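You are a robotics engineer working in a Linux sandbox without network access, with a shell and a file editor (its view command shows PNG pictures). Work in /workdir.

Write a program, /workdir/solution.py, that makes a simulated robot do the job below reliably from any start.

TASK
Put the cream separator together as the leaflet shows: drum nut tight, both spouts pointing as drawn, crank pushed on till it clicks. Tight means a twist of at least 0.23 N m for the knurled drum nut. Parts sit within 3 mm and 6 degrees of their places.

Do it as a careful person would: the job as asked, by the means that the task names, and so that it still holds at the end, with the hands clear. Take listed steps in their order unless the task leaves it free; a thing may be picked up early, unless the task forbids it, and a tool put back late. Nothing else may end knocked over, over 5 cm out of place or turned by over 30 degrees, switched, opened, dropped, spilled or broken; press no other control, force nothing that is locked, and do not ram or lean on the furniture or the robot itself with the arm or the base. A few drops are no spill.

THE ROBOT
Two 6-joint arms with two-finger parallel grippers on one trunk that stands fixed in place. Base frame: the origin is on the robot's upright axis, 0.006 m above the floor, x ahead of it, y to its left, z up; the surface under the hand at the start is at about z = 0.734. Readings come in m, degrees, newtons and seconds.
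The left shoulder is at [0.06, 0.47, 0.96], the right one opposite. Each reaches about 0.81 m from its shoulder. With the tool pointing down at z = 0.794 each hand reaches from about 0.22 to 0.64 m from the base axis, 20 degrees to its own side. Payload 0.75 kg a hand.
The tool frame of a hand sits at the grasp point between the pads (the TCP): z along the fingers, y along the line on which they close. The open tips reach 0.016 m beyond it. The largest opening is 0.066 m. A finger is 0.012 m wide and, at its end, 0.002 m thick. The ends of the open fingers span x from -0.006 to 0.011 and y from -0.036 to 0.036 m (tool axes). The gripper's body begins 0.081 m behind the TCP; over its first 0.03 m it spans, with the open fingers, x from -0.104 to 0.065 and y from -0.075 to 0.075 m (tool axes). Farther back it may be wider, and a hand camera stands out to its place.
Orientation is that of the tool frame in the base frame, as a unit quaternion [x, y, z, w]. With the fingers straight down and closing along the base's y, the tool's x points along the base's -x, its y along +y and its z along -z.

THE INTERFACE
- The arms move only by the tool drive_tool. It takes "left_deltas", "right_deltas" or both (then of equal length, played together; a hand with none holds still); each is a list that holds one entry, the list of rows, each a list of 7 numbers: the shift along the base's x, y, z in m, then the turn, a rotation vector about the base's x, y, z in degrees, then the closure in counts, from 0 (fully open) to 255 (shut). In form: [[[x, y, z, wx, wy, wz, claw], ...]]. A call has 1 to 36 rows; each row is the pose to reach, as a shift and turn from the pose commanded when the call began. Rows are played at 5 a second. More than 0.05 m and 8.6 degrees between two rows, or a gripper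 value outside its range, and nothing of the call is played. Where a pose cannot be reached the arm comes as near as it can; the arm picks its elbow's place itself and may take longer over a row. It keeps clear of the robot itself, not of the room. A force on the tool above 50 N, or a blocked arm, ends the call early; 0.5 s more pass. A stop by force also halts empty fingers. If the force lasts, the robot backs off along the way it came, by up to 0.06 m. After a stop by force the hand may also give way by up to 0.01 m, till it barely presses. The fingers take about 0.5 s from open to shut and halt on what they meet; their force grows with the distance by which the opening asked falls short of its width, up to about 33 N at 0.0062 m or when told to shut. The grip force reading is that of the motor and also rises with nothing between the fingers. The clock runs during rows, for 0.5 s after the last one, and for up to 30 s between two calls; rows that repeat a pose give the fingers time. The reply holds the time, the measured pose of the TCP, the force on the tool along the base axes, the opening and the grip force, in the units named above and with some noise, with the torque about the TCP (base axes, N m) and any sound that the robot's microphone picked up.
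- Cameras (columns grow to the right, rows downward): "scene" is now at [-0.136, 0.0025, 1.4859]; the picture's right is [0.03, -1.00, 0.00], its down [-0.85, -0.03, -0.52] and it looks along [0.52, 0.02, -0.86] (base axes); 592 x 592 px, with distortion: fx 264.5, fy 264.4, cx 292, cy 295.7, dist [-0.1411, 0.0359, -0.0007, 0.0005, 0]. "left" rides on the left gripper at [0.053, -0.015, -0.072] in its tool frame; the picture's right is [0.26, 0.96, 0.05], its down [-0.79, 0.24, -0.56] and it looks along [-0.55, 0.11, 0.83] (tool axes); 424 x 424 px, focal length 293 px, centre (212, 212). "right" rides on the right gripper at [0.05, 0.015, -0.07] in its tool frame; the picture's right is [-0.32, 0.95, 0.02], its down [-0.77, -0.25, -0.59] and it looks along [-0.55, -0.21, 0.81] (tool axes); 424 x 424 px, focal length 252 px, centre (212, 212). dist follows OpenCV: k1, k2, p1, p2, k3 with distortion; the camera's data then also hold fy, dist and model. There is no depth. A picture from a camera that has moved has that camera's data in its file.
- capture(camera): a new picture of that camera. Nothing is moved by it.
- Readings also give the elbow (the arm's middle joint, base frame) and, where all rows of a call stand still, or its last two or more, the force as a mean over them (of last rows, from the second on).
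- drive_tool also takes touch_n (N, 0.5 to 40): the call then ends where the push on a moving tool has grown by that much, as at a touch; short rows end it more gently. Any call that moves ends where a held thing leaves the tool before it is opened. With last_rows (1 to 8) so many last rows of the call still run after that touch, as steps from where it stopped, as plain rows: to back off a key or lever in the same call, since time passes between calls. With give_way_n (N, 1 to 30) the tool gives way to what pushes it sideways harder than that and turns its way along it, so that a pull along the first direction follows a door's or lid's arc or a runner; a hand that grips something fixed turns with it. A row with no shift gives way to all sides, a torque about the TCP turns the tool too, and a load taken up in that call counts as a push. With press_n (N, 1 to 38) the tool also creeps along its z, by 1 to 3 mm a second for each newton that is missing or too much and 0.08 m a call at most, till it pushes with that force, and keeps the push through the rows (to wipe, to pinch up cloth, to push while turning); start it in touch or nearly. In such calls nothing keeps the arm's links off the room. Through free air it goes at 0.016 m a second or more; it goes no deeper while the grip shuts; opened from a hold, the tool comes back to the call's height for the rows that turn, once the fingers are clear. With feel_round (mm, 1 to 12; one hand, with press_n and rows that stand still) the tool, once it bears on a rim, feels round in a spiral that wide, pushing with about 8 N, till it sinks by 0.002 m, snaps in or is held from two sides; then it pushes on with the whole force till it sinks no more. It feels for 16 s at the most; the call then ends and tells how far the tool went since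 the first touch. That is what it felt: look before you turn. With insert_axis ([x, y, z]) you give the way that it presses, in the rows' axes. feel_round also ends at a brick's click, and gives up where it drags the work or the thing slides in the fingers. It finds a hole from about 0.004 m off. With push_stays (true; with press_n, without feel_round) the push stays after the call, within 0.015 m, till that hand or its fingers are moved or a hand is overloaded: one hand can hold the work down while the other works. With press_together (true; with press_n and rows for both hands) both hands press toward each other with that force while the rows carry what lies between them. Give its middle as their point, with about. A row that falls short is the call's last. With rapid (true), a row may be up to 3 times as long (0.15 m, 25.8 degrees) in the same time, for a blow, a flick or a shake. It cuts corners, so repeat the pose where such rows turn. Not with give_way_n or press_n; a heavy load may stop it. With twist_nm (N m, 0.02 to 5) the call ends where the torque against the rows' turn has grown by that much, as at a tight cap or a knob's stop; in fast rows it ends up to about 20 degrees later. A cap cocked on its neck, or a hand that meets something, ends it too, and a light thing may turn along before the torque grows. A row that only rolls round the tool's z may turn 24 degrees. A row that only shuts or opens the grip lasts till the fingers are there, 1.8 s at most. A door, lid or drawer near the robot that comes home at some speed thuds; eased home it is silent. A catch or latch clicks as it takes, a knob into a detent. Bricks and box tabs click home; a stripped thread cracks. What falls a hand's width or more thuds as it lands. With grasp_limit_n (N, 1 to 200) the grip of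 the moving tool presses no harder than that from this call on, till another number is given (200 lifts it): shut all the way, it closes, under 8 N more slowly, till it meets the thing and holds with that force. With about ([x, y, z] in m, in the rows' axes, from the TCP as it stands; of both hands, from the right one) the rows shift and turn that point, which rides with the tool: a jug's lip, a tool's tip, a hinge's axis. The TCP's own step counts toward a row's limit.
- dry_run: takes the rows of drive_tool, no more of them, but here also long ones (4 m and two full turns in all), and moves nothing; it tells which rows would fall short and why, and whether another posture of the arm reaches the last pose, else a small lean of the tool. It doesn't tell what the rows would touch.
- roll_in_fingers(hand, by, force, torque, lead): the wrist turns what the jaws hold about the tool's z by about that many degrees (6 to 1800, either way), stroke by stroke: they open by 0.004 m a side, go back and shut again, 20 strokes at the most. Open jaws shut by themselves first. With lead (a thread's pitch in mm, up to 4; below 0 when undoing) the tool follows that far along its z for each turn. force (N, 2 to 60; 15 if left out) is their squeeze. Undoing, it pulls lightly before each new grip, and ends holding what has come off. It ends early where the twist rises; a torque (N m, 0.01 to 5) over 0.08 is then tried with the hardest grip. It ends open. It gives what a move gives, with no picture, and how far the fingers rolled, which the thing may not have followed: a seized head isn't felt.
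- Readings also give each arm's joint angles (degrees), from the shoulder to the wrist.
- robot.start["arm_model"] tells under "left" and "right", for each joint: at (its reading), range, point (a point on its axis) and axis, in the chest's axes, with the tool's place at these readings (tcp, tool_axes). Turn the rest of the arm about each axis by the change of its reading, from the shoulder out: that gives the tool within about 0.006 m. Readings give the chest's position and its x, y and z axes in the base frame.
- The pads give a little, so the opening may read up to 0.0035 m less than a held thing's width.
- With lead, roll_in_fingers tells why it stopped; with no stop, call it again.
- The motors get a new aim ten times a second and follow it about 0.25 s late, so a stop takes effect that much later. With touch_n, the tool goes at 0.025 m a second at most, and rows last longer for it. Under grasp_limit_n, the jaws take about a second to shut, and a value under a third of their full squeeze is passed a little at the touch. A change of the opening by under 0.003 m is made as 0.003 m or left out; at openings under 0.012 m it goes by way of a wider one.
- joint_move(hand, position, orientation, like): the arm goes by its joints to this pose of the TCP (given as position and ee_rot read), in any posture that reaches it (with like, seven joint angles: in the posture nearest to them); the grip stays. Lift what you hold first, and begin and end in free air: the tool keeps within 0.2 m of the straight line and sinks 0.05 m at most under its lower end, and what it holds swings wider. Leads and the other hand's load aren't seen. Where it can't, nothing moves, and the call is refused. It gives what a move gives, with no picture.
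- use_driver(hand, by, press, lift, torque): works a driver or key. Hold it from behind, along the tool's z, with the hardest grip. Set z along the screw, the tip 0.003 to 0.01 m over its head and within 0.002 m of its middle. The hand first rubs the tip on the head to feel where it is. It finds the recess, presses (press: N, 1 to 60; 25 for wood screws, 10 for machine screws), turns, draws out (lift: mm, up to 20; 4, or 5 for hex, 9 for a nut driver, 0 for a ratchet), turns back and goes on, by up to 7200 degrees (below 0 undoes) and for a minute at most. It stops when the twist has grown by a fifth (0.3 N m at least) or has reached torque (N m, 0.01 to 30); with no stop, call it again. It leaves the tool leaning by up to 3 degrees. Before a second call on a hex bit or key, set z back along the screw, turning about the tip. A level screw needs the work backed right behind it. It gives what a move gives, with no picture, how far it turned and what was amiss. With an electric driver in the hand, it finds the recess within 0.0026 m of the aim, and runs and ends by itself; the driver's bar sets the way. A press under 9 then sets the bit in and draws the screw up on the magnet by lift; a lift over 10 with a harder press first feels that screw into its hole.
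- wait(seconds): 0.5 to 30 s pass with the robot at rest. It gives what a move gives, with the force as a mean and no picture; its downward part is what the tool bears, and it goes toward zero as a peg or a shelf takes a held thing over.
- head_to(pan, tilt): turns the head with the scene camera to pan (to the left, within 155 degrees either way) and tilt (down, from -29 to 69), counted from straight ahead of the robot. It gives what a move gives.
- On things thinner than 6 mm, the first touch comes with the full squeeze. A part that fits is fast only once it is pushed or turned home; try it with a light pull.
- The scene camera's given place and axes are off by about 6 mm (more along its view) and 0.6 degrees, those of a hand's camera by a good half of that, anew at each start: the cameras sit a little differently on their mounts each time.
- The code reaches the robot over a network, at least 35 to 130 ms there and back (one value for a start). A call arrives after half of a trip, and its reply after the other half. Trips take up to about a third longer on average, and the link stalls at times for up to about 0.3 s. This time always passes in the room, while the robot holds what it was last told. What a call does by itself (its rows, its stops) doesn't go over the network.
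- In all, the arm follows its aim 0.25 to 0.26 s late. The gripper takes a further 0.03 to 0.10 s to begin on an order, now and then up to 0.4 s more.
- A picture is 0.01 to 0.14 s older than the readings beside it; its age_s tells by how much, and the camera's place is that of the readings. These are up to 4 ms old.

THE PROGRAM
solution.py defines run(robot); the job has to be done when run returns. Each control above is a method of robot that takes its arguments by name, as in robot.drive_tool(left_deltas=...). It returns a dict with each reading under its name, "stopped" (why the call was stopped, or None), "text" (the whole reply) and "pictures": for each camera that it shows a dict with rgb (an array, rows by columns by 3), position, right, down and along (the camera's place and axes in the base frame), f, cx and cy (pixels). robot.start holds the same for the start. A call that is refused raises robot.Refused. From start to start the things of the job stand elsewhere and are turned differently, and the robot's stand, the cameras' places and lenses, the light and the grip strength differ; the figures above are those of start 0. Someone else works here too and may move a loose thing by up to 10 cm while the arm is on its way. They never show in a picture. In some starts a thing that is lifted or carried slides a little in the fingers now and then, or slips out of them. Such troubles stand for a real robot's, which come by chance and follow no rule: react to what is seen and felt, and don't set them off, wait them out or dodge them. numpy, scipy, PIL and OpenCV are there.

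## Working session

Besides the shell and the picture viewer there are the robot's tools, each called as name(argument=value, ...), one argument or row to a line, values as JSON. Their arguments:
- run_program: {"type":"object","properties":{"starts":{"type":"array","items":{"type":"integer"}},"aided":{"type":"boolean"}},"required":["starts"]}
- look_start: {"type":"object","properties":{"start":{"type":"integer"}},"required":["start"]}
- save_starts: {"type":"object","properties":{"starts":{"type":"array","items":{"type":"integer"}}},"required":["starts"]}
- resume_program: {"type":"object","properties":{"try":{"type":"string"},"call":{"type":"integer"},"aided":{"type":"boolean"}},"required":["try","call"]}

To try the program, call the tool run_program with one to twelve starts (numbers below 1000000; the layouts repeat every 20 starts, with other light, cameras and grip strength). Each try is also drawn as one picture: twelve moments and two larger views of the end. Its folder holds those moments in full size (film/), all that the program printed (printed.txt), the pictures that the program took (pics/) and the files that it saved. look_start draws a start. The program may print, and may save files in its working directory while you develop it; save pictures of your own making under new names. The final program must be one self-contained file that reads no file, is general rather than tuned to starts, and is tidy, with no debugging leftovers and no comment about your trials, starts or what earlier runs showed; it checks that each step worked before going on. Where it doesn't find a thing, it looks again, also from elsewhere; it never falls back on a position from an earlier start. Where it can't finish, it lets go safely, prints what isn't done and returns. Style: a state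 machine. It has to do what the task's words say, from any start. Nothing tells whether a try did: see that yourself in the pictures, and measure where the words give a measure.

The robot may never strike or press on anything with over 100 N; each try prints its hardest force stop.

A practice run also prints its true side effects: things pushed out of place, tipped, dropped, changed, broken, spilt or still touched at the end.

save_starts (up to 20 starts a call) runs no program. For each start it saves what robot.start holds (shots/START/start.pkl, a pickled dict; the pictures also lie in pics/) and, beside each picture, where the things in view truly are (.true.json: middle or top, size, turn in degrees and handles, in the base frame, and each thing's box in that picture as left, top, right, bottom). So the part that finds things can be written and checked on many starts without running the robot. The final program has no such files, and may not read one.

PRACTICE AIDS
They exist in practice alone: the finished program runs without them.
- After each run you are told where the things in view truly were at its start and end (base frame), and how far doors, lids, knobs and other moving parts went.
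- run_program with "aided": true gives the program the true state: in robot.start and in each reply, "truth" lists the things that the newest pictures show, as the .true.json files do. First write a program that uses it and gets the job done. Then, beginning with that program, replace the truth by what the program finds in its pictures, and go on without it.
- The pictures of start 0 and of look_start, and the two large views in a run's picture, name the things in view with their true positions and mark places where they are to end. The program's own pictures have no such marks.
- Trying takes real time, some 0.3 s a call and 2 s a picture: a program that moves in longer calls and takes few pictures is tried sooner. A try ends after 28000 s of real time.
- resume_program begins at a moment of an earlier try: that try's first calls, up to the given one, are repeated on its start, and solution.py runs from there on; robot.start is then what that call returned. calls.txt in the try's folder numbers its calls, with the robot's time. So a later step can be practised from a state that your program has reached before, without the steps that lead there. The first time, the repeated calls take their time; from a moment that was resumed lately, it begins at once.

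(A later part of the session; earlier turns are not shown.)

```bash
cd /workdir && cat mk.py; ls dev | tr '\n' ' '
```

```text
#!/usr/bin/env python
"""mk.py [-r RUN CALL [STATE]] [-u 'expr of job,state'] [-x extra.py] : builds a development solution.py"""
import sys,glob,pickle,zlib,base64,argparse
ap=argparse.ArgumentParser();ap.add_argument('-r',nargs='+',action='append');ap.add_argument('-u');ap.add_argument('-x');ap.add_argument('-v',action='store_true');a=ap.parse_args()
s=''.join(open(f).read() for f in sorted(glob.glob('/workdir/src/*.py')))+open('/workdir/dev/harness.py').read()
if not a.v: s+='''
import builtins as _bi
_OUT=open('out.txt','w')
def print(*a):
    t=' '.join(map(str,a));_OUT.write(t+'\\n');_OUT.flush()
    if not t.startswith((' ','[')): _bi.print(t[-700:])
'''
if a.x: s+=open(a.x).read()
if a.u: s+='\n_UNTIL = lambda job, state: %s\n'%a.u
if a.r: s+='\n_RESUME = []\n'
for r in a.r or []:
    L=pickle.load(open(glob.glob('/workdir/runs/%s/log.pkl'%r[0])[0],'rb'));e=[e for e in L if e['kind']=='state' and e['n']==int(r[1])][0]
    t=[c['r']['time_s'] for c in L if c['kind'] in('call','start') and c['n']<=e['n'] and 'time_s' in c['r']][-1]
    s+='_RESUME.append(%r)\n'%((e['n'],r[2] if len(r)>2 else e['state'],base64.b64encode(zlib.compress(e['snap'])),t),);print(e['state'],e['done'],t)
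open('/workdir/solution.py','w').write(s);compile(s,'solution.py','exec')
ba.py cams1.pkl e1.py e2.py e27.py e28.py e29.py e30.py e31.py e32.py e33.py e34.py e35.py e36.py e37.py e38.py e39.py e40.py e41.py e42.py e43.py e44.py e45.py e46.py ed.py err0.pkl fake.py fr.py gen.py harness.py init0.py lay.py lg.py mkw.py off.py plot.py rp.py s1.py s2.py s3.py s4.py s5.py s6.py s7.py state.pkl state2.pkl state3.pkl t1.py t10.py t11.py t12.py t13.py t14.py t15.py t16.py t17.py t18.py t19.py t2.py t20.py t21.py t22.py t23.py t24.py t25.py t26.py t27.py t28.py t29.py t3.py t30.py t31.py t32.py t33.py t34.py t35.py t36.py t37.py t38.py t39.py t4.py t40.py t41.py t42.py t43.py t44.py t45.py t46.py t47.py t48.py t5.py t6.py t7.py t8.py t9.py v.py w w0.pkl w1.pkl w2.pkl w3.pkl w4.pkl w5.pkl w6.pkl w7.pkl w8.pkl w9.pkl why.py x_c.py x_grip.py x_nut.py x_old.py x_p.py x_plug.py x_rep.py x_survey.py 
```

```bash
cd /workdir && cat src/e_world.py
```

```text
# ---------------------------------------------------------------- what is known of the room

def doubt(shift_mm, turn_degrees):
    """Standard deviations of a pose; each argument is one number, or one for each axis."""
    return np.r_[np.broadcast_to(shift_mm, 3) * MM, np.radians(np.broadcast_to(turn_degrees, 3))] + 1e-7


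ON_TABLE = doubt((20, 20, 0), (0, 0, 20))
ROUGH_CAMERA, STEADY_CAMERA = doubt(1.0, 0.3), doubt(0.3, 0.08)
SURE = 0.3  # the agreement with the pictures above which a part counts as found


class World:
    """The parts, their common scale, the table's height and the arms' errors, all fitted to the pictures."""

    def __init__(self, arms):
        self.arms = arms
        self.parts = []
        self.scale, self.table = 1.0, 0.74
        self.room = [Part("robot", Pose(), 1.0)]  # what else is in the arms' way
        self.bench = None  # the table's top

    def one(self, kind):
        return next((part for part in self.parts if part.kind == kind), None)

    def area(self):
        """The middle and the half sizes of the stretch of table in which parts are looked for."""
        return (0.51, self.one("body").pose.p[1]), (0.34, 0.7)

    def laid(self, kind, xy, yaw=0.0):
        height = self.table + RESTS_AT.get(kind, 0) * MM * self.scale
        return Part(kind, Pose([xy[0], xy[1], height], turn(Z, yaw)), self.scale)

    def fit(self, views, loose, reaches, fixed=(), calibrate=False, hiding=None):
        """Moves the loose parts ({part: doubt}) and the cameras till the outlines lie on the edges.
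        Returns, for each part, how many of its samples are visible and how many of those found an edge."""
        parts, hiding = [*loose, *fixed], self.parts if hiding is None else hiding
        moved = np.zeros(6 * len(loose))
        shared = 36 if calibrate else 0
        size = shared + 6 * len(loose)
        sigma = np.concatenate([Arm.DOUBT, Arm.DOUBT, [0.05, 0.02]] * calibrate + [*loose.values(), []])
        for reach in reaches:
            wanted = np.concatenate([-self.arms[0].errors, -self.arms[1].errors, [0, 0]] * calibrate + [-moved])
            terms = [self.terms(view, parts, hiding, len(loose), shared, reach) for view in views]
            left = [term[2] for term in terms]
            for _ in range(4):
                normal, right, own = np.diag(sigma ** -2.0), wanted / sigma ** 2, []
                for view, (lens, rest, offset, weight, _), residual in zip(views, terms, left):
                    w = weight / (1 + (residual / (0.3 * reach)) ** 2) ** 2
                    cross = (lens.T * w) @ rest
                    solved = np.linalg.solve((lens.T * w) @ lens + np.diag(view.doubt ** -2.0),
                                             np.c_[lens.T @ (w * offset) + (view.anchor - view.nudge) / view.doubt ** 2, cross])
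                    normal = normal + (rest.T * w) @ rest - cross.T @ solved[:, 1:]
                    right = right + rest.T @ (w * offset) - cross.T @ solved[:, 0]
                    own.append(solved)
                step = np.linalg.solve(normal, right) if size else right
                nudges = [solved[:, 0] - solved[:, 1:] @ step for solved in own]
                left = [term[2] - term[0] @ nudge - term[1] @ step for term, nudge in zip(terms, nudges)]
            if calibrate:
                self.recalibrate(step[:shared])
            moved += step[shared:]
            for part, move in zip(loose, step[shared:].reshape(-1, 6)):
                part.pose = part.pose.turned(spin(move[3:])).shifted(move[:3])
            for view, nudge in zip(views, nudges):
                view.nudge = view.nudge + nudge
                view.locate()
        tally = np.zeros((len(parts), 2))
        for view, (_, _, _, weight, owner), residual in zip(views, terms, left):
            found = weight * (abs(residual) < 0.9)
            view.match = found.sum() / (len(found) + 10)
            np.add.at(tally, owner, np.c_[np.ones(len(found)), found])
        return dict(zip(parts, tally))

    def terms(self, view, parts, hiding, count, shared, reach):
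        """One view's edge offsets, and their derivatives by its camera's pose and by all other unknowns."""
        points, pixels, normals, owner = view.outline(parts, hiding)
        offset, weight = view.edges(pixels, normals, reach) if len(points) else (np.zeros(0), np.zeros(0))
        pull = view.pull(points, normals)
        lens = -np.c_[pull, np.cross(points - view.pose.p, pull)]
        rest = np.zeros((len(points), shared + 6 * count))
        origin = np.array([part.pose.p for part in parts])[owner]
        rows = np.flatnonzero(owner < count)
        rest[rows[:, None], shared + 6 * owner[rows, None] + np.arange(6)] = np.c_[pull, np.cross(points - origin, pull)][rows]
        if shared:
            k = 17 * self.arms.index(view.arm)
            rest[:, k:k + 17] = lens @ view.arm.eye_jacobian(view.q)
            rest[:, 34] = (pull * (points - origin * [1, 1, 0] - Z * self.table)).sum(1)
            rest[:, 35] = pull[:, 2]
        return lens, rest, offset, weight, owner

    def recalibrate(self, step):
        for k, arm in enumerate(self.arms):
            arm.errors = arm.errors + step[17 * k:17 * k + 17]
        self.scale *= 1 + step[34]
        for part in self.parts:
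            part.scale = self.scale
            part.pose = part.pose.shifted(Z * (step[35] + step[34] * (part.pose.p[2] - self.table)))
        self.table += step[35]

    def find_body(self, views, guess):
        """Calibrates both arms on the bolted body, which the scene camera has placed roughly."""
        body = self.laid("body", guess)
        self.parts, body.place = [body], "machine"
        body.solids = SHAPES["body"][:1]
        views = [view for view in views if view.shows(view.project(body.point([(0, 0, 40), (0, 0, 130)]))).all()]
        for width in (44, 14):
            shifts = [self.slide(view, body, width) for view in views]
            self.absorb(views, body, shifts)
        self.fit(views, {body: ON_TABLE}, (6, 5, 4), calibrate=True)
        body.solids = SHAPES["body"]
        turned = [body.at(Pose(body.pose.p, turn(Z, yaw))) for yaw in np.arange(-45, 45, 1.5)]
        body.pose = turned[np.argmax(self.agreement(views, turned, 1.5))].pose
        self.fit(views, {body: ON_TABLE}, (6, 5, 4, 3, 3, 2, 2), calibrate=True)
        return views

    def slide(self, view, body, width):
        """Where the body's foot and top lie in the picture: its outline is tried at all shifts up to width."""
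        _, pixels, normals, _ = view.outline([body], spacing=7)
        field = view.grain(width / 20 + 0.5)
        marks = view.project(body.point([(0, 0, 30), (0, 0, 170)]))
        pivot = marks.mean(0)
        steps = np.linspace(-width, width, 37)
        shifts = np.stack(np.meshgrid(steps, steps), -1).reshape(-1, 1, 2).astype(np.float32)
        best = (-1, marks)
        for zoom in 1 + width / 600 * np.linspace(-1, 1, 5):
            for cant in width / 12 * np.linspace(-1, 1, 3):
                R = turn(Z, cant)[:2, :2]
                moved = ((pixels - pivot) @ R.T * zoom + pivot).astype(np.float32)
                score = sample(field, moved + shifts).reshape(len(shifts), -1) @ doubled(normals @ R.T).ravel().astype(np.float32)
                if score.max() > best[0]:
                    best = (score.max(), (marks - pivot) @ R.T * zoom + pivot + shifts[score.argmax()])
        return best[1]

    def absorb(self, views, body, marks):
        """Explains where the body's foot and top were seen by the arms' errors and the body's place."""
        sigma = np.r_[Arm.DOUBT, Arm.DOUBT, 0.04, 0.01, 0.02, 0.02]
        for tolerance in (30, 15, 8, 4, 3, 3):
            points = np.repeat(body.point([(0, 0, 30), (0, 0, 170)]), 2, axis=0)
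            normal = np.diag(sigma ** -2.0)
            right = -np.r_[self.arms[0].errors, self.arms[1].errors, self.scale - 1, 0, 0, 0] / sigma ** 2
            for view, seen in zip(views, marks):
                pull = view.pull(points, np.tile(np.eye(2), (2, 1)))
                rows, k = np.zeros((4, 38)), 17 * self.arms.index(view.arm)
                rows[:, k:k + 17] = -np.c_[pull, np.cross(points - view.pose.p, pull)] @ view.arm.eye_jacobian(view.q)
                rows[:, 34:] = np.c_[pull[:, 2] * (points[:, 2] - self.table), pull[:, 2], pull[:, :2]]
                miss = (seen - view.project(points[::2])).ravel()
                weight = 0.25 / (1 + (miss @ miss) / (2 * tolerance ** 2)) ** 2
                normal, right = normal + weight * rows.T @ rows, right + weight * rows.T @ miss
            step = np.linalg.solve(normal, right)
            self.recalibrate(step)
            body.pose = body.pose.shifted([step[36], step[37], 0])
            for view in views:
                view.locate()

    def agreement(self, views, candidates, blur, others=()):
        """For each candidate, how well the pictures' edges run along its outline (0 by chance, 1 at best)."""
        total = np.zeros((len(candidates), 2))
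        for view in views:
            field = view.grain(blur)
            for k, part in enumerate(candidates):
                _, pixels, normals, _ = view.outline([part], others, 5)
                if len(pixels):
                    total[k] += (sample(field, pixels[None])[0] * doubled(normals)).sum(), len(pixels)
        return total[:, 0] / (total[:, 1] + 10)

    def missing(self, kinds):
        return Counter(kinds) - Counter(part.kind for part in self.parts if part.place != "lost")

    def find(self, kinds, views, centre, span, least, fallen=SHAPES):
        """Looks for parts of these kinds on the table within span of centre, and enters the best matches."""
        wanted, found = Counter(kinds), []
        tried = [(self.settle(part, views, kind in fallen), part) for kind in wanted for model in self.models(kind, kind in fallen)
                 for part in self.candidates(model, views, centre, span)[:wanted[kind] + max(5, 24 // len(wanted))]]
        for kind in wanted:
            note(kind="find", what=kind, tried=sorted([(round(m, 2), np.round(p.pose.p[:2], 3)) for m, p in tried if p.kind == kind], key=lambda o: -o[0]))
        for merit, part in sorted(tried, key=lambda option: -option[0]):
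            if merit > least and wanted[part.kind] and self.apart(part, found):
                found.append(part)
                wanted[part.kind] -= 1
        self.parts += found
        return found

    def renew(self, views, rounds):
        """Finds all the loose parts anew. One that doesn't show is kept, unless another is found in its place."""
        old = [part for part in self.parts if part.place in ("table", "lost") and part.kind in rounds[-1][0]]
        self.parts = [part for part in self.parts if part not in old]
        new = [part for kinds, least in rounds for part in self.find(self.missing(kinds), views, *self.area(), max(least, 0.38))]
        self.parts += [part for part in old if self.missing(rounds[-1][0])[part.kind] and self.apart(part, new)]

    def apart(self, part, others):
        return all(np.linalg.norm((part.pose.p - other.pose.p)[:2]) > self.spacing(part.kind, other.kind) for other in others)

    def models(self, kind, fallen):
        """A part as it is laid out, and, if it may have been moved, as it lies elsewhere: last on the bare table."""
        return [self.laid(kind, (0, 0))] + [Part(kind, Pose(Z * self.table + pose.p * self.scale, pose.R), self.scale)
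                                            for pose in LIES.get(kind, []) if fallen]

    def candidates(self, model, views, centre, span):
        """Parts at the places where the pictures hint at one, the likeliest first."""
        x, y = np.meshgrid(*(c + np.arange(-s, s, 4 * MM) for c, s in zip(centre, span)), indexing="ij")
        places = np.c_[x.ravel(), y.ravel(), np.zeros(x.size)]
        kind = model.kind
        if kind == "crank" or model.pose.axis[2] < 0.5:
            score, turns = self.footprint_votes(views, model, places, x.shape)
        else:
            tall = [part for part in self.parts if part.solids[0].radius > 0.05 or part.place == "hand"]
            votes = sum(view.votes(model, places, tall) for view in views)
            score, turns = votes[:, 0] / (votes[:, 1] + 0.3), np.broadcast_to(np.eye(3), (x.size, 3, 3))
        score[self.bench.distance(places + Z * self.table) > 0.01] = 0
        for part in self.parts:
            if part.place == "table" and part.kind in FOOTPRINT:
                away = np.linalg.norm(places[:, :2] - part.pose.p[:2], axis=1)
                score[away < self.spacing(kind, part.kind)] = 0
                score[away < 0.03] *= 1 + ((kind, part.kind) == ("plug", "stand"))
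        grid = score.reshape(x.shape).astype(np.float32)
        peaks = np.flatnonzero((grid == cv2.dilate(grid, np.ones((7, 7)))) & (grid > 0.4 * grid.max()))
        return [model.at(Pose(model.pose.p + places[k], turns[k])) for k in peaks[np.argsort(-score[peaks])]]

    def spacing(self, a, b):
        """How near two things of these kinds can stand to each other."""
        return -1 if {a, b} == {"plug", "stand"} else (FOOTPRINT.get(a, 10) + FOOTPRINT.get(b, 10) - 12) * MM * self.scale

    def footprint_votes(self, views, model, places, shape):
        """Matches the dark crank on either face, or the white plug, at any turn against the table seen from above."""
        tint, sign, flips = ([0, 1, 1], -1, (0, 180)) if model.kind == "crank" else ([1, 0, 0], 1, [0])
        points = places + model.pose.p
        layers = []
        for view in views:
            pixels, sight = view.project(points), view.pose.p - points
            seen = view.shows(pixels) & (unit(sight)[:, 2] > 0.5)
            if seen.any():
                light = np.log(sample(view.tones, pixels.reshape(*shape, 2)) @ tint).ravel()
                layers.append([(light - np.median(light[seen])) * seen, seen] * unit(sight)[:, 2] ** 4)
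        total, weight = np.sum(layers, axis=0) if layers else np.zeros((2, len(places)))
        contrast = np.clip(sign * total / (weight + 1e-3), 0, 0.5).reshape(shape).astype(np.float32)
        cells = np.c_[np.mgrid[-34:35, -34:35].reshape(2, -1).T, np.zeros(69 * 69)] * 4 * MM
        turns = np.array([turn(Z, yaw) @ turn(X, flip) @ model.pose.R for yaw in range(0, 360, 6) for flip in flips])
        scores = []
        for R in turns:
            gap = model.at(Pose(R=R)).distance(cells + Z * 3 * MM).reshape(69, 69)
            inside, border = gap < MM, (gap > 4 * MM) & (gap < 11 * MM)
            scores.append(cv2.filter2D(contrast, -1, inside / inside.sum() - border / border.sum()).ravel())
        return np.max(scores, axis=0), turns[np.argmax(scores, axis=0)]

    def best_views(self, part, views, count=5):
        sizes = [len(view.outline([part], self.parts, 8)[0]) for view in views]
        return [views[k] for k in np.argsort(sizes)[::-1][:count] if sizes[k]]

    def settle(self, part, views, fallen):
        """Fits a part on the table to the pictures that show it best; returns its agreement with them."""
        views = [copy(view) for view in self.best_views(part, views)]
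        if not views:
            return 0.0
        if part.kind in SPOUTS:
            part.solids = SHAPES[part.kind][:1]
            self.fit(views, {part: ON_TABLE}, (6, 4, 3))
            self.swing(part, views, range(0, 360, 3), 2.0)
        self.fit(views, {part: ON_TABLE}, (6, 4, 3))
        flat, merit, likeness = part.pose, self.agreement(views, [part], 0.7, self.parts)[0], self.likeness(part, views)
        if fallen and 0.2 < merit * likeness < 0.65:  # it may have come to lean on something
            leaning = self.track(part, views, doubt(5, 8), self.scatter(part, views, flat, doubt(5, (9, 9, 4))), allowed=lambda pose: abs(
                part.at(pose).surface()[:, 2].min() - self.table - 5 * MM) < 10 * MM and angle(pose.axis, flat.axis) > 3) - 0.1
            merit, part.pose = max((merit, flat), (leaning, part.pose), key=lambda option: option[0])
        return merit * likeness

    def swing(self, spout, views, turns, blur):
        """Turns a spout by that of these angles at which its pipe suits the pictures best; returns the agreement."""
        pipes = [pipe(spout.at(spout.pose @ Pose(R=turn(Z, by)))) for by in turns]
        spout.solids = SHAPES[spout.kind][:1]
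        merits = self.agreement(views, pipes, blur, [spout, *self.machine()])
        spout.pose, spout.solids = pipes[merits.argmax()].pose, SHAPES[spout.kind]
        return merits.max()

    def likeness(self, part, views):
        """1 where the pictures show the part's colour on its surface, less the more they differ from it."""
        points, tones = part.surface(0.006), []
        for view in views:
            seen = points[view.shows(view.project(points))]
            for other in {part, *self.parts}:
                seen = seen[~other.hides(seen, view.pose.p)]
            if len(seen):
                tones += list(2 * np.log(sample(view.tones, view.project(seen)[None])[0]))
        if not tones:
            return 0.0
        hue = np.median(np.array(tones) @ [[1, 0], [-1, -1], [0, 1]], axis=0)
        wanted = np.array(HUES.get(part.kind, (0, 0)))
        miss = min(np.linalg.norm(hue - wanted * strength) for strength in (0.7, 1, 1.3))
        return float(np.exp(-0.5 * (max(0, miss - 0.2) / 0.15) ** 2))

    def add_holders(self, views):
        """Enters what the parts rest on."""
        discs = [part for part in self.parts if part.kind == "disc"]
        if len(discs) > 4:
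            places = np.array([disc.pose.p[:2] for disc in discs])
            along = np.linalg.svd(places - places.mean(0))[2][0]
            self.parts += [self.laid("board", places.mean(0), heading(along) + 90)] + [self.laid("peg", p) for p in places]
        if self.one("ring"):
            crosses = [self.laid("cross", self.one("ring").pose.p, yaw) for yaw in range(0, 90, 15)]
            near = self.best_views(crosses[0], views, 3)
            for cross in crosses:
                self.fit(near, {cross: ON_TABLE}, (6, 4, 3), [self.one("ring")])
            self.parts.append(crosses[np.argmax(self.agreement(near, crosses, 0.7, self.parts))])

    def machine(self):
        return [part for part in self.parts if part.place == "machine"]

    def track(self, part, views, sigma, guesses, fixed=(), allowed=lambda pose: True):
        """Fits one part from the most promising of the guessed poses; returns its agreement with the pictures."""
        others = [other for other in self.parts if other is not part and np.linalg.norm(other.middle - part.middle) < 0.3]
        still = [view.frozen() for view in views]
        results = [(-1.0, guesses[0])]
        for guess in guesses:
            part.pose = guess
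            self.fit(still, {part: sigma}, (4, 3, 2), hiding=others)
            if allowed(part.pose):
                results.append((self.agreement(still, [part], 0.7, others)[0], part.pose))
        merit, part.pose = max(results, key=lambda result: result[0])
        if fixed and merit > 0:
            self.fit(views, {part: sigma}, (3, 2), fixed, hiding=others)
            merit = self.agreement(views, [part], 0.7, others)[0]
        note(kind="track", part=part, views=views, merits=[merit] + [result[0] for result in results[1:]], guess=guesses[0])
        return merit

    def scatter(self, part, views, frame, sigma, count=4):
        """The part's pose, and the few others that suit the pictures best among many random moves in this frame."""
        outlines = []
        for view in views:
            points, _, normals, _ = view.outline([part], self.parts, 7)
            if len(points):
                outlines.append((view, frame.local(points).astype(np.float32), doubled(normals).ravel().astype(np.float32)))

        def merits(moves, blur):
            total, turns = np.zeros(len(moves)), Rotation.from_rotvec(moves[:, 3:]).as_matrix()
            for view, points, normals in outlines:
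                lens = view.pose.inv() @ frame
                c = (lens.R @ turns).astype(np.float32) @ points.T + lens(moves[:, :3]).astype(np.float32)[..., None]
                pixels = (c[:, :2] * view.focal / np.maximum(c[:, 2:], 0.01)).transpose(0, 2, 1) + view.centre.astype(np.float32)
                total += sample(view.grain(blur), pixels).reshape(len(moves), -1) @ normals
            return total

        random = np.random.default_rng(0)
        moves = random.normal(size=(5000, 6)) * sigma * random.uniform(0.2, 1, (5000, 1))
        moves = moves[np.argsort(-merits(moves, 3.0))[:24]]
        for blur, size in ((2.5, 1.2), (2.0, 0.8), (1.5, 0.5), (1.0, 0.3)):
            steps = random.normal(size=(len(moves), 60, 6)) * np.minimum(sigma, doubt(size, 1.5 * size))
            tried = moves[:, None] + steps * np.linspace(0, 1, 60)[:, None] ** 0.5
            scores = merits(tried.reshape(-1, 6), blur).reshape(len(moves), -1)
            moves = tried[np.arange(len(moves)), scores.argmax(1)]
        poses = [part.pose]
        for move in moves[np.argsort(-scores.max(1))]:
            pose = frame @ Pose(move[:3], spin(move[3:])) @ frame.inv() @ part.pose
            if all(np.linalg.norm(pose.p - other.p) > MM or angle(pose.axis, other.axis) > 2 for other in poses):
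                poses.append(pose)
        return poses[:count + 1]
```

```bash
cd /workdir && cat src/c_shapes.py src/d_view.py
```

```text
# ---------------------------------------------------------------- shapes

class Lathe:
    """A solid of revolution. The profile is (radius, height) in mm, counter-clockwise round the material;
    the corners listed in smooth show no edge of their own."""

    def __init__(self, profile, smooth=(), origin=(0, 0, 0), axis=Z):
        self.frame = Pose(np.array(origin) * MM, between(Z, axis))
        self.corner = np.array(profile) * MM
        self.side = np.roll(self.corner, -1, axis=0) - self.corner
        self.normal = unit(self.side[:, ::-1] * [1, -1])
        self.smooth = np.isin(np.arange(len(profile)), smooth)
        middle = (self.corner[:, 1].min() + self.corner[:, 1].max()) / 2
        self.centre = self.frame(Z * middle)
        self.radius = np.linalg.norm(self.corner - [0, middle], axis=1).max()

    def outline(self, eye, step):
        """Points on the edges and contours that face the eye, and their tangents."""
        e = self.frame.local(eye)
        (r, z), n = self.corner.T, self.normal
        away, bearing = np.hypot(e[0], e[1]) + 1e-9, np.arctan2(e[1], e[0])
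        level = n[:, 0] * r + n[:, 1] * (z - e[2])
        i, share = spread(np.where(r > MM, np.clip(2 * np.pi * r / step, 12, 160), 0))
        phase = 2 * np.pi * share
        before, after = (n[k, 0] * away * np.cos(phase) > level[k] for k in (i - 1, i))
        seen = np.where(self.smooth[i], before != after, before | after)
        i, phase = i[seen], phase[seen]
        grazing = level / (n[:, 0] * away + 1e-12)
        j, share = spread(np.where((abs(grazing) < 1) & (r + np.roll(r, -1) > 0),
                                   np.linalg.norm(self.side, axis=1) / step + 0.5, 0))
        flank = self.corner[j] + share[:, None] * self.side[j]
        rz = np.vstack([self.corner[i], flank, flank])
        phase = bearing + np.concatenate([phase, np.arccos(grazing[j]), -np.arccos(grazing[j])])
        cos, sin = np.cos(phase), np.sin(phase)
        slope = np.vstack([np.zeros((len(i), 2)), unit(self.side[j]), unit(self.side[j])])
        round_ = np.arange(len(phase)) < len(i)
        tangent = np.c_[slope[:, 0] * cos - round_ * sin, slope[:, 0] * sin + round_ * cos, slope[:, 1]]
        return self.frame(np.c_[rz[:, 0] * cos, rz[:, 0] * sin, rz[:, 1]]), tangent @ self.frame.R.T

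    @lru_cache(None)
    def surface(self, step):
        side, share = spread(np.linalg.norm(self.side, axis=1) / step + 0.8)
        r, z = (self.corner[side] + share[:, None] * self.side[side]).T
        ring, share = spread(2 * np.pi * r / step + 0.5)
        return self.frame(np.c_[r[ring] * np.cos(2 * np.pi * share), r[ring] * np.sin(2 * np.pi * share), z[ring]])

    def hides(self, points, eye):
        p, e = self.frame.local(points), self.frame.local(eye)
        u, far = unit(e - p), np.linalg.norm(e - p, axis=1)[:, None]
        rise = np.where(abs(self.side[:, 1]) < 1e-5, 1e-5, self.side[:, 1])
        above = p[:, 2:] - self.corner[:, 1]
        r0, r1 = self.corner[:, 0] + self.side[:, 0] / rise * above, self.side[:, 0] / rise * u[:, 2:]
        a = (u[:, :2] ** 2).sum(1)[:, None] - r1 ** 2 + 1e-15
        b = (u[:, :2] * p[:, :2]).sum(1)[:, None] - r0 * r1
        square = b * b - a * ((p[:, :2] ** 2).sum(1)[:, None] - r0 ** 2)
        t = (np.sqrt(np.maximum(square, 0)) * np.array([1, -1])[:, None, None] - b) / a
        share = (above + t * u[:, 2:]) / rise
        return ((square > 0) & (t > 1.2 * MM) & (t < far) & (share >= 0) & (share <= 1)).any((0, 2))

    def distance(self, points):
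        p = self.frame.local(points)
        d = np.c_[np.hypot(p[:, 0], p[:, 1]), p[:, 2]][:, None] - self.corner
        share = np.clip((d * self.side).sum(2) / (self.side ** 2).sum(1), 0, 1)
        gap = np.linalg.norm(d - share[..., None] * self.side, axis=2).min(1)
        level = d[..., 1] / (self.side[:, 1] + 1e-12)
        inside = ((level >= 0) & (level < 1) & (level * self.side[:, 0] > d[..., 0])).sum(1) % 2
        return np.where(inside, -gap, gap)


class Box:
    """A block between two corners, in mm."""

    def __init__(self, low, high):
        self.ends = np.array([low, high]) * MM
        self.centre = self.ends.mean(0)
        self.radius = np.linalg.norm(self.ends[1] - self.centre)

    def outline(self, eye, step):
        faces = np.array([eye < self.ends[0], eye > self.ends[1]])
        points, tangents = [np.zeros((0, 3))], [np.zeros((0, 3))]
        for k, u, v in np.ndindex(3, 2, 2):
            i, j = (k + 1) % 3, (k + 2) % 3
            if faces[u, i] or faces[v, j]:
                length = self.ends[1, k] - self.ends[0, k]
                share = spread([length / step + 0.5])[1]
                line = np.zeros((len(share), 3))
                line[:, k], line[:, i], line[:, j] = self.ends[0, k] + share * length, self.ends[u, i], self.ends[v, j]
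                points.append(line)
                tangents.append(np.tile(np.eye(3)[k], (len(share), 1)))
        return np.vstack(points), np.vstack(tangents)

    def surface(self, step):
        return np.array(list(product(*(np.linspace(a, b, int((b - a) / step) + 2) for a, b in self.ends.T))))

    def hides(self, points, eye):
        t = (self.ends[:, None] - points) / (unit(eye - points) + 1e-12)
        enter, leave = t.min(0).max(1), t.max(0).min(1)
        return (leave > enter + 1e-5) & (leave > 1.2 * MM) & (enter < np.linalg.norm(eye - points, axis=1))

    def distance(self, points):
        d = abs(points - self.centre) - (self.ends[1] - self.centre)
        return np.linalg.norm(np.maximum(d, 0), axis=1) + np.minimum(d.max(1), 0)


def spread(counts):
    """For so many samples on each of several pieces: the piece of each sample and its place (0..1) on it."""
    counts = np.asarray(counts).astype(int)
    piece = np.repeat(np.arange(len(counts)), counts)
    return piece, (np.arange(len(piece)) - (np.cumsum(counts) - counts)[piece] + 0.5) / counts[piece]


def rod(radius, length, origin, axis, smooth=(1,)):
    return Lathe([(0, 0), (radius, 0), (radius, length), (0, length)], smooth, origin, axis)


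def spout(height, floor, hole, outlet):
    wall = [(53, 0), (56, 0), (56, 7), (62, 7), (62, height), (57.3, height), (57.3, floor), (hole, floor + 2.6),
            (hole, floor), (53, floor - 2)]
    return [Lathe(wall, (0, 2, 8, 9)), rod(8.5, 64, (61.5, 0, outlet), (1, 0, -0.1), (1, 2)),
            rod(8.4, 25, (124.7, 0, outlet - 5.5), (1, 0, -1))]


# The maker's sizes. A given machine is a few percent larger or smaller throughout: that scale is measured.
SHAPES = {
    "body": [Lathe([(0, 11), (57.9, 11), (50.6, 31.3), (43.2, 63.8), (61, 109), (61, 125.2), (56.9, 125.2),
                    (56.9, 117.6), (40.3, 117.6), (40.3, 133.4), (31, 133.4), (31, 137.2), (29.9, 138.4),
                    (7, 138.4), (7, 225.3), (6, 226.3), (0, 226.3)], (2, 3, 4, 11, 14)),
             Box((-64, -74, 0), (64, 74, 10)),
             Lathe([(0, 50), (21.2, 50), (21.2, 63.7), (11.9, 70), (5.2, 70), (5.2, 88), (0, 88)], (1, 2, 3),
                   (0, 0, 94.3), -Y)]
            + [rod(5.1, 4, (x, y, 11), Z) for x in (-52.2, 52.2) for y in (-62.1, 62.1)],
    "ring": [Lathe([(31.7, 0), (39, 0), (39, 4), (31.7, 4)])],
    "carrier": [Lathe([(7.3, 0), (29, 0), (16, 18.5), (10.6, 18.5), (10.6, 63), (9.5, 67), (7.3, 67)], (4,))],
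    "disc": [Lathe([(15, 16), (28, 0), (29, 0), (29, 2.9), (16.1, 18.7), (11.1, 18.7), (11.1, 16)], (0, 1, 3, 6))],
    "top disc": [Lathe([(15, 16), (28, 0), (29, 0), (29, 3), (16, 18.8), (14.8, 18.8), (14.8, 29.8), (11.2, 29.8),
                        (11.2, 16)], (0, 1, 3, 8))],
    "cover": [Lathe([(32, 0), (38, 0), (38, 40), (18.6, 68.4), (18.6, 78), (7.2, 78), (7.2, 72), (16, 66), (32, 40)],
                    (0, 2, 3, 6, 7, 8))],
    "nut": [Lathe([(7.2, 0), (15.3, 0), (15.3, 12.9), (7.2, 12.9)])],
    "milk spout": spout(70, 49.1, 40.8, 54.9),
    "cream spout": spout(56, 24.9, 30, 31.3),
    "chamber": [Lathe([(4.9, 0), (56, 0), (56, 7), (62, 7), (62, 42), (58.2, 42), (58.2, 9.1), (53.9, 9.1), (53.9, 3.5),
                       (29.6, 3.5), (29.6, 10.5), (26.9, 10.5), (26.9, 3), (4.9, 3)], (0, 2))],
    "float": [Lathe([(0, 0), (24, 0), (24, 20.5), (20, 25), (0, 25)])],
    "tank": [Lathe([(7.3, 0), (56, 0), (56, 7), (62.1, 7), (87.9, 36), (92, 41), (94.6, 46), (96.3, 52), (99.9, 89.9),
                    (101.1, 91), (101.1, 92.4), (100.1, 93.4), (98.7, 93.4), (97.7, 92.4), (93, 47), (58.1, 9.1),
                    (12, 9.1), (12, 34.7), (7.3, 34.7)], (0, *range(2, 15)))],
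    "plug": [Lathe([(0, 0), (5.5, 0), (5.5, 88.2), (12.1, 88.2), (12.1, 105.2), (9, 108.3), (0, 108.3)])],
    "crank": [Lathe([(0, 20), (6, 20), (6, 0), (11.8, 0), (11.8, 22.9), (0, 22.9)], (1,), axis=-Y),
              Box((10, -21.6, -6.3), (84.7, -14.6, 6.3)),
              Lathe([(0, 22), (8.8, 22), (11.8, 30.4), (11.8, 75.1), (7.9, 82.1), (0, 82.1)], (2, 3), (78.5, 0, 0), -Y)],
    "peg": [rod(8.9, 34.5, (0, 0, 11.2), Z)],
    "board": [Box((-81.7, -170, 0), (81.7, 170, 11.2))],
    "cross": [Box((-44, -11, 0), (44, 11, 11)), Box((-11, -44, 0), (11, 44, 10.9))],
    "stand": [Lathe([(0, 0), (26.1, 0), (26.1, 5.9), (16, 5.9), (16, 36), (6.6, 36), (6.6, 6), (0, 6)])],
    "leaflet": [Box((0, -199, 3), (2, 199, 292))],
    "table": [Box((-275, -650, -30), (455, 650, 0))],
    "walls": [Box((-900, 675, -750), (520, 875, 1500)), Box((480, -1200, -750), (680, 875, 1500)),
              Box((50, -1200, -750), (520, -675, 1500))],
    "robot": [Box((-400, -700, 0), (175, 700, 833)), rod(60, 800, (-120, 0, 833), Z)]
             + [rod(75, 150, (60, y, 833), Z) for y in (-470, 470)],
}
REACH = {kind: max(np.linalg.norm(solid.centre) + solid.radius for solid in solids) for kind, solids in SHAPES.items()}
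RESTS_AT = {"ring": 11, "disc": 24.3, "plug": 6, "crank": 11.8}  # mm over the table, as laid out
LIES = {"ring": [Pose()], "disc": [Pose(Z * 11.2 * MM), Pose()], "plug": [Pose(), Pose(Z * 5.5 * MM, turn(Y, 85.7))]}  # off their holders
SPOUTS = ("milk spout", "cream spout")
UNROUND = (*SPOUTS, "crank")
FOOTPRINT = {kind: solids[0].corner[:, 0].max() / MM for kind, solids in SHAPES.items()
             if isinstance(solids[0], Lathe) and kind not in ("peg", "plug")}
# The parts that are not grey: logarithms of red over green and of blue over green.
HUES = {"ring": (0.7, -0.27), "carrier": (-0.4, 0.25), "top disc": (0.05, -0.65), "nut": (0.05, -0.55),
        "cream spout": (0.2, -0.9), "float": (0.75, -0.25), "stand": (0.2, -0.4)}


class Part:
    """A thing in the room. Its place is "table", "hand", "lost", or on the machine: "put" till it is checked,
    "thread" for the loose nut, "askew", and "machine" once it sits right."""

    def __init__(self, kind, pose, scale):
        self.kind, self.pose, self.scale = kind, pose, scale
        self.solids = SHAPES[kind]
        self.place = "table"

    def at(self, pose):
        return Part(self.kind, pose, self.scale)

    def point(self, mm):
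        return self.pose(np.asarray(mm) * MM * self.scale)

    @property
    def middle(self):
        return self.pose(self.solids[0].centre * self.scale)

    def local(self, points):
        return self.pose.local(points) / self.scale

    def outline(self, eye, step):
        points, tangents = zip(*(solid.outline(self.local(eye), step) for solid in self.solids))
        return self.pose(np.vstack(points) * self.scale), np.vstack(tangents) @ self.pose.R.T

    def surface(self, step=0.012):
        return self.pose(np.vstack([solid.surface(step) for solid in self.solids]) * self.scale)

    def hides(self, points, eye):
        p, e = self.local(points), self.local(eye)
        rays = unit(p - e)
        hidden = np.zeros(len(p), bool)
        for solid in self.solids:
            d = solid.centre - e
            near = ~hidden & (d @ d - (rays @ d) ** 2 < solid.radius ** 2)
            if near.any():
                hidden[near] = solid.hides(p[near], e)
        return hidden

    def distance(self, points, beyond=0.08):
        """From each point to the surface; far ones are only told as being beyond."""
        p = self.local(points)
        gap = np.full(len(p), beyond)
        for solid in self.solids:
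            near = np.linalg.norm(p - solid.centre, axis=1) < solid.radius + beyond
            if near.any():
                gap[near] = np.minimum(gap[near], solid.distance(p[near]) * self.scale)
        return gap


def pipe(spout):
    """A spout's pipe alone."""
    part = spout.at(spout.pose)
    part.solids = part.solids[1:]
    return part


# ---------------------------------------------------------------- pictures

class View:
    """A picture of a hand camera, with the means to match outlines against it."""

    def __init__(self, arm, picture):
        self.arm, self.opening = arm, arm.opening
        self.rgb, self.focal = picture["rgb"], picture["f"]
        self.centre = np.array([picture["cx"], picture["cy"]]) - 0.5
        self.size = np.array(self.rgb.shape[1::-1])
        self.q = arm.inverse(camera_pose(picture) @ arm.mount.inv())
        self.nudge, self.anchor, self.doubt = np.zeros(6), np.zeros(6), ROUGH_CAMERA
        self.locate()
        self.tones = cv2.GaussianBlur(np.sqrt(self.rgb.astype(np.float32) / 255 + 0.02), (0, 0), 0.6)
        self.free = self.beside_fingers()

    def beside_fingers(self):
        """A mask of the pixels that this hand's fingers do not cover."""
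        mask = np.zeros(self.rgb.shape[:2], np.uint8)
        mask[3:-3, 3:-3] = 1
        corners = np.array([[(x, y, z + 1) for x in (x0 - 1, x1 + 1) for y in (y0 - 1.2, y1 + 1.2)]
                            for z, x0, x1, y0, y1 in FINGER]) * MM + Y * self.opening / 2
        for side in (1, -1):
            c = self.arm.eye().local(corners * [1, side, 1])
            pixels = np.round(c[..., :2] / np.maximum(c[..., 2:], 3 * MM) * self.focal + self.centre).astype(np.int32)
            for pair in zip(pixels, pixels[1:]):
                cv2.fillConvexPoly(mask, cv2.convexHull(np.vstack(pair)), 0)
        return mask > 0

    def blank(self, centres, radii):
        """Takes what these spheres cover out of the mask."""
        mask = self.free.astype(np.uint8)
        for pixel, depth, radius in zip(self.project(centres), self.pose.local(centres)[:, 2], radii):
            if depth > radius:
                cv2.circle(mask, np.round(pixel).astype(int).tolist(), int((radius + 2 * MM) * self.focal / depth) + 1, 0, -1)
        self.free = mask > 0

    def locate(self):
        pose = self.arm.tool(self.q) @ self.arm.eye()
        self.pose = pose.turned(spin(self.nudge[3:])).shifted(self.nudge[:3])

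    def frozen(self):
        """A copy whose camera stays where it is during fits."""
        view = copy(self)
        view.anchor, view.doubt = self.nudge, doubt(0, 0)
        return view

    def project(self, points):
        c = self.pose.local(points)
        return c[..., :2] / np.maximum(c[..., 2:], 1e-4) * self.focal + self.centre

    def shows(self, pixels):
        """Whether these pixels lie in the picture and beside the fingers."""
        at = np.clip(np.round(pixels), 0, self.size - 1).astype(int)
        return self.free[at[..., 1], at[..., 0]]

    def outline(self, parts, others=(), spacing=4.0):
        """Visible outline samples of the parts: points, pixels, normals in the picture, and which part."""
        eye = self.pose.p
        pieces = [(np.zeros((0, 3)), np.zeros((0, 3)), np.zeros(0, int))]
        for k, part in enumerate(parts):
            c = self.pose.local(part.pose(part.solids[0].centre))
            if (abs(c[:2]) < c[2] * self.size / 2 / self.focal + 0.2).all():
                points, tangents = part.outline(eye, max(np.linalg.norm(c), 0.08) * spacing / self.focal)
                pieces.append((points, tangents, np.full(len(points), k)))
        points, tangents, owner = (np.concatenate(column) for column in zip(*pieces))
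        keep = np.flatnonzero(self.shows(self.project(points)))
        for part in {*parts, *others}:
            keep = keep[~part.hides(points[keep], eye)]
        pixels = self.project(points[keep])
        along = unit(self.project(points[keep] + 1e-4 * tangents[keep]) - pixels)
        return points[keep], pixels, along[:, ::-1] * [1, -1], owner[keep]

    def edges(self, pixels, normals, reach):
        """The way along each normal to the best edge within reach pixels, and that edge's weight."""
        steps = np.arange(-2 * reach - 2, 2 * reach + 3) / 2
        lines = pixels[:, None] + steps[:, None] * normals[:, None]
        aside = (normals[:, ::-1] * [1.5, -1.5])[:, None]
        tones = sum(sample(self.tones, lines + k * aside, cv2.INTER_CUBIC) for k in (-1, 0, 1)) / 3
        slope, steps = np.linalg.norm(tones[:, 2:] - tones[:, :-2], axis=2), steps[2:-2]
        a, b, c = slope[:, :-2], slope[:, 1:-1], slope[:, 2:]
        merit = np.where((b >= a) & (b > c) & self.shows(lines[:, 2:-2]), b / (b + 0.03), 0)
        merit = merit * np.exp(-0.5 * (steps / (0.6 * reach)) ** 2)
        best = np.arange(len(pixels)), merit.argmax(1)
        a, b, c = a[best], b[best], c[best]
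        offset = steps[best[1]] + np.clip(0.25 * (a - c) / np.minimum(a - 2 * b + c, -1e-9), -0.5, 0.5)
        return offset, np.where(merit[best] > 0, np.clip((b - 0.008) / 0.03, 0, 1), 0)

    @cached_property
    def field(self):
        """The direction of the edges at each pixel, as a vector of twice its angle."""
        tones = cv2.GaussianBlur(self.tones, (0, 0), 0.6)
        gx, gy = cv2.Sobel(tones, cv2.CV_32F, 1, 0) / 8, cv2.Sobel(tones, cv2.CV_32F, 0, 1) / 8
        field = np.dstack([(gx * gx - gy * gy).sum(2), 2 * (gx * gy).sum(2)])
        return field * (self.free / (np.linalg.norm(field, axis=2) + 0.012 ** 2))[..., None]

    @lru_cache(16)
    def grain(self, blur):
        return cv2.GaussianBlur(self.field, (0, 0), blur)

    def votes(self, part, places, others):
        """For a round part shifted to each of the places: its outline's agreement, and the share of it in sight."""
        middle = places + part.pose(part.solids[0].centre * part.scale)
        sight = self.pose.p - middle
        seen = np.flatnonzero((np.linalg.norm(sight, axis=1) < 0.6)
                              & (abs(self.project(middle) - self.centre) < self.size / 2).all(1))
        for other in others:
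            seen = seen[~other.hides(middle[seen], self.pose.p)]
        dips = np.round(np.degrees(np.arcsin(unit(sight[seen])[:, 2])) / 10) * 10
        field = np.dstack([self.grain(2.0) * self.free[..., None], self.free]).astype(np.float32)
        result = np.zeros((len(places), 2))
        for dip in np.unique(dips):
            group = seen[dips == dip]
            eye = part.pose.p + 0.45 * turn(Y, -dip) @ X
            points, tangents = part.outline(eye, 4 * MM)
            keep = np.flatnonzero(~part.hides(points, eye))
            keep = keep[np.linspace(0, len(keep) - 1, 40).astype(int)]
            toward = unit(sight[group] * [1, 1, 0])
            basis = self.pose.R.T @ np.stack([toward, np.cross(Z, toward), np.tile(Z, (len(group), 1))], axis=2)
            basis = basis.transpose(1, 0, 2).astype(np.float32)
            c = basis @ (points[keep] - part.pose.p).T.astype(np.float32)
            c += self.pose.local(places[group] + part.pose.p).T[..., None].astype(np.float32)
            t = basis @ tangents[keep].T.astype(np.float32)
            u, v = c[:2] / np.maximum(c[2], 0.01)
            du, dv = t[0] - u * t[2], t[1] - v * t[2]
            found = sample(field, np.dstack([u * self.focal + float(self.centre[0]), v * self.focal + float(self.centre[1])]))
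            along = (found[..., 0] * (dv * dv - du * du) - found[..., 1] * 2 * du * dv) / (du * du + dv * dv + 1e-9)
            result[group] = np.c_[along.mean(1), found[..., 2].mean(1)]
        return result

    def pull(self, points, normals):
        """How far each sample moves along its normal, in pixels, per metre that its point moves."""
        c = self.pose.local(points)
        return np.c_[normals, -(normals * c[:, :2]).sum(1) / c[:, 2]] * (self.focal / c[:, 2:]) @ self.pose.R.T


def sample(image, pixels, method=cv2.INTER_LINEAR):
    """The image's values at a two-dimensional array of pixel positions."""
    return cv2.remap(image, np.ascontiguousarray(pixels, np.float32), None, method, borderMode=cv2.BORDER_REPLICATE)


def doubled(normals):
    x, y = normals[..., 0], normals[..., 1]
    return np.stack([x * x - y * y, 2 * x * y], axis=-1)


class Overview:
    """A picture of the head's camera: coarse, but it shows the whole table."""

    def __init__(self, picture):
        self.rgb, self.pose = picture["rgb"].astype(np.float32), camera_pose(picture)
        self.focal = np.array([picture["f"], picture.get("fy", picture["f"])])
        self.centre = np.array([picture["cx"], picture["cy"]])
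        self.distortion = picture.get("dist", [0] * 5)

    def colours(self, points):
        c = self.pose.local(points)
        flat = c[..., :2] / c[..., 2:]
        square = (flat ** 2).sum(-1, keepdims=True)
        return sample(self.rgb, flat * (1 + square * (self.distortion[0] + square * self.distortion[1])) * self.focal + self.centre)

    def body(self, table):
        """The place of the largest red thing."""
        x, y = np.mgrid[0.25:0.8:0.004, -0.5:0.5:0.004]
        red, green, _ = np.moveaxis(self.colours(np.dstack([x, y, np.full(x.shape, table + 0.05)])), 2, 0)
        redness = cv2.GaussianBlur(np.clip(((red - green) / (red + green + 10) - 0.15) / 0.2, 0, 1), (0, 0), 10)
        return np.array([x.flat[redness.argmax()], y.flat[redness.argmax()]])

    def rectangle(self, corners, maps, places, likeness):
        """Of the linear maps and places of a rectangle, those with the most likeness just inside its edges
        and the least just outside."""
        ends = np.roll(corners, -1, axis=0)
        edges = np.linspace(corners, ends, 14)[1:-1]
        rings = np.vstack([edges + unit(np.roll(ends - corners, 1, axis=0)) * out * MM for out in (-14, -5, 5, 14)]).reshape(-1, 3)
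        scores = np.array([likeness(self.colours(places[:, None] + rings @ M.T)) @ np.repeat([1, -1], len(rings) // 2) for M in maps])
        k, place = np.unravel_index(scores.argmax(), scores.shape)
        return maps[k], places[place]

    def table(self, body):
        """The pose of the table to whose middle the body is bolted."""
        def hue(colours):
            return np.log(colours + 10) @ np.float32([[1, 0, 0], [-1, -1, 0.25], [0, 1, 0]])

        (near, right, _), (far, left, _) = SHAPES["table"][0].ends
        usual = np.median(hue(self.colours(body(np.moveaxis(np.mgrid[near:far:30j, right:left:30j, 0:1], 0, -1)[:, :, 0]))), axis=(0, 1))
        R, place = self.rectangle(np.array([(near, right, 0), (far, right, 0), (far, left, 0), (near, left, 0)]),
                                  [body.R @ turn(Z, yaw) for yaw in np.arange(-8, 8, 0.5)],
                                  body(list(product(*[np.arange(-0.08, 0.08, 0.004)] * 2, [0]))),
                                  lambda colours: -np.minimum(np.linalg.norm(hue(colours) - usual, axis=-1), 0.35))
        return Pose(place, R)

    def leaflet(self, table):
        """The leaflet on the table: a sheet that is brighter than what is round it."""
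        (_, right, bottom), (_, left, top) = SHAPES["leaflet"][0].ends
        M, place = self.rectangle(np.array([(0, right, bottom), (0, right, top), (0, left, top), (0, left, bottom)]),
                                  [table.R @ turn(Z, yaw) @ turn(Y, 30) * scale
                                   for yaw, scale in product(range(-10, 11, 2), np.arange(0.88, 1.2, 0.03))],
                                  table(list(product(np.arange(0.05, 0.42, 0.008), np.arange(-0.5, 0.5, 0.008), [0]))),
                                  lambda colours: np.log(colours[..., 0] + 20))
        scale = np.linalg.norm(M[0])
        return Part("leaflet", Pose(place, M / scale), scale)


DRAWING = (0, -131, 41)  # on the leaflet, in mm: the middle of the machine as drawn from above


def read_drawing(view, leaflet):
    """The line of sight to the view from above, and in it each spout's bearing on the body; None if unclear."""
    right, up = np.meshgrid(np.arange(-90, 90, 0.6), np.arange(-90, 90, 0.6))
    points = leaflet.point(np.dstack([0 * up, -right, up]) + DRAWING)
    pixels = view.project(points)
    tones = cv2.GaussianBlur(2 * np.log(sample(view.tones, pixels)), (0, 0), 0.7)
    slope = np.dstack(np.gradient(cv2.GaussianBlur(tones[..., 1], (0, 0), 1.5))[::-1])
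    slope *= (view.shows(pixels) / (np.linalg.norm(slope, axis=2) + 0.03))[..., None]
    offsets = np.dstack(np.meshgrid(np.arange(-62, 63.0), np.arange(-62, 63.0)))
    circles = []
    for radius in range(26, 58):
        kernel = unit(offsets) * np.maximum(0, 1 - abs(np.linalg.norm(offsets, axis=2, keepdims=True) - radius)) / (2 * np.pi * radius)
        score = sum(cv2.filter2D(slope[..., k], -1, kernel[..., k]) for k in (0, 1))
        circles.append((score.max(), radius, *np.unravel_index(score.argmax(), score.shape)))
    merit, radius, row, column = max(circles)
    degrees = np.arange(360.0)
    band = [column, row] + radius * np.linspace(1.08, 1.24, 6)[:, None, None] * np.c_[np.cos(np.radians(degrees)), np.sin(np.radians(degrees))]
    if merit < 0.45 or sample(view.shows(pixels).astype(np.float32), band).min() < 1:
        return None
    shade = sample(tones, band)
    shade = np.median(shade, axis=1, keepdims=True) - shade
    apart = abs(wrap(degrees[:, None] - degrees))
    stubs = []
    for signal in (shade[..., 0], shade[..., 2] - shade[..., 0], shade[..., 0]):  # the crank, the yellow spout, the white one
        signal = signal * np.all([abs(wrap(degrees - at)) > 12 for at, _ in stubs], axis=0)
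        strength = (signal @ (apart < 7) / 13).min(0)  # unlike the caption, a stub reaches right up to the circle
        weight = np.maximum(signal.min(0), 0) * (apart[strength.argmax()] < 11) + 1e-9
        stubs.append((strength.argmax() + wrap(degrees - strength.argmax()) @ weight / weight.sum(), strength.max()))
    note(kind="drawing", merit=merit, radius=radius, stubs=np.round(stubs, 2).tolist())
    (crank, dark), (cream, yellow), (milk, pale) = stubs
    if dark < 0.4 or yellow < 0.12 or pale < 0.08:
        return None
    return unit(points[row, column] - view.pose.p), wrap(np.array([milk, cream]) - crank - 90)
```

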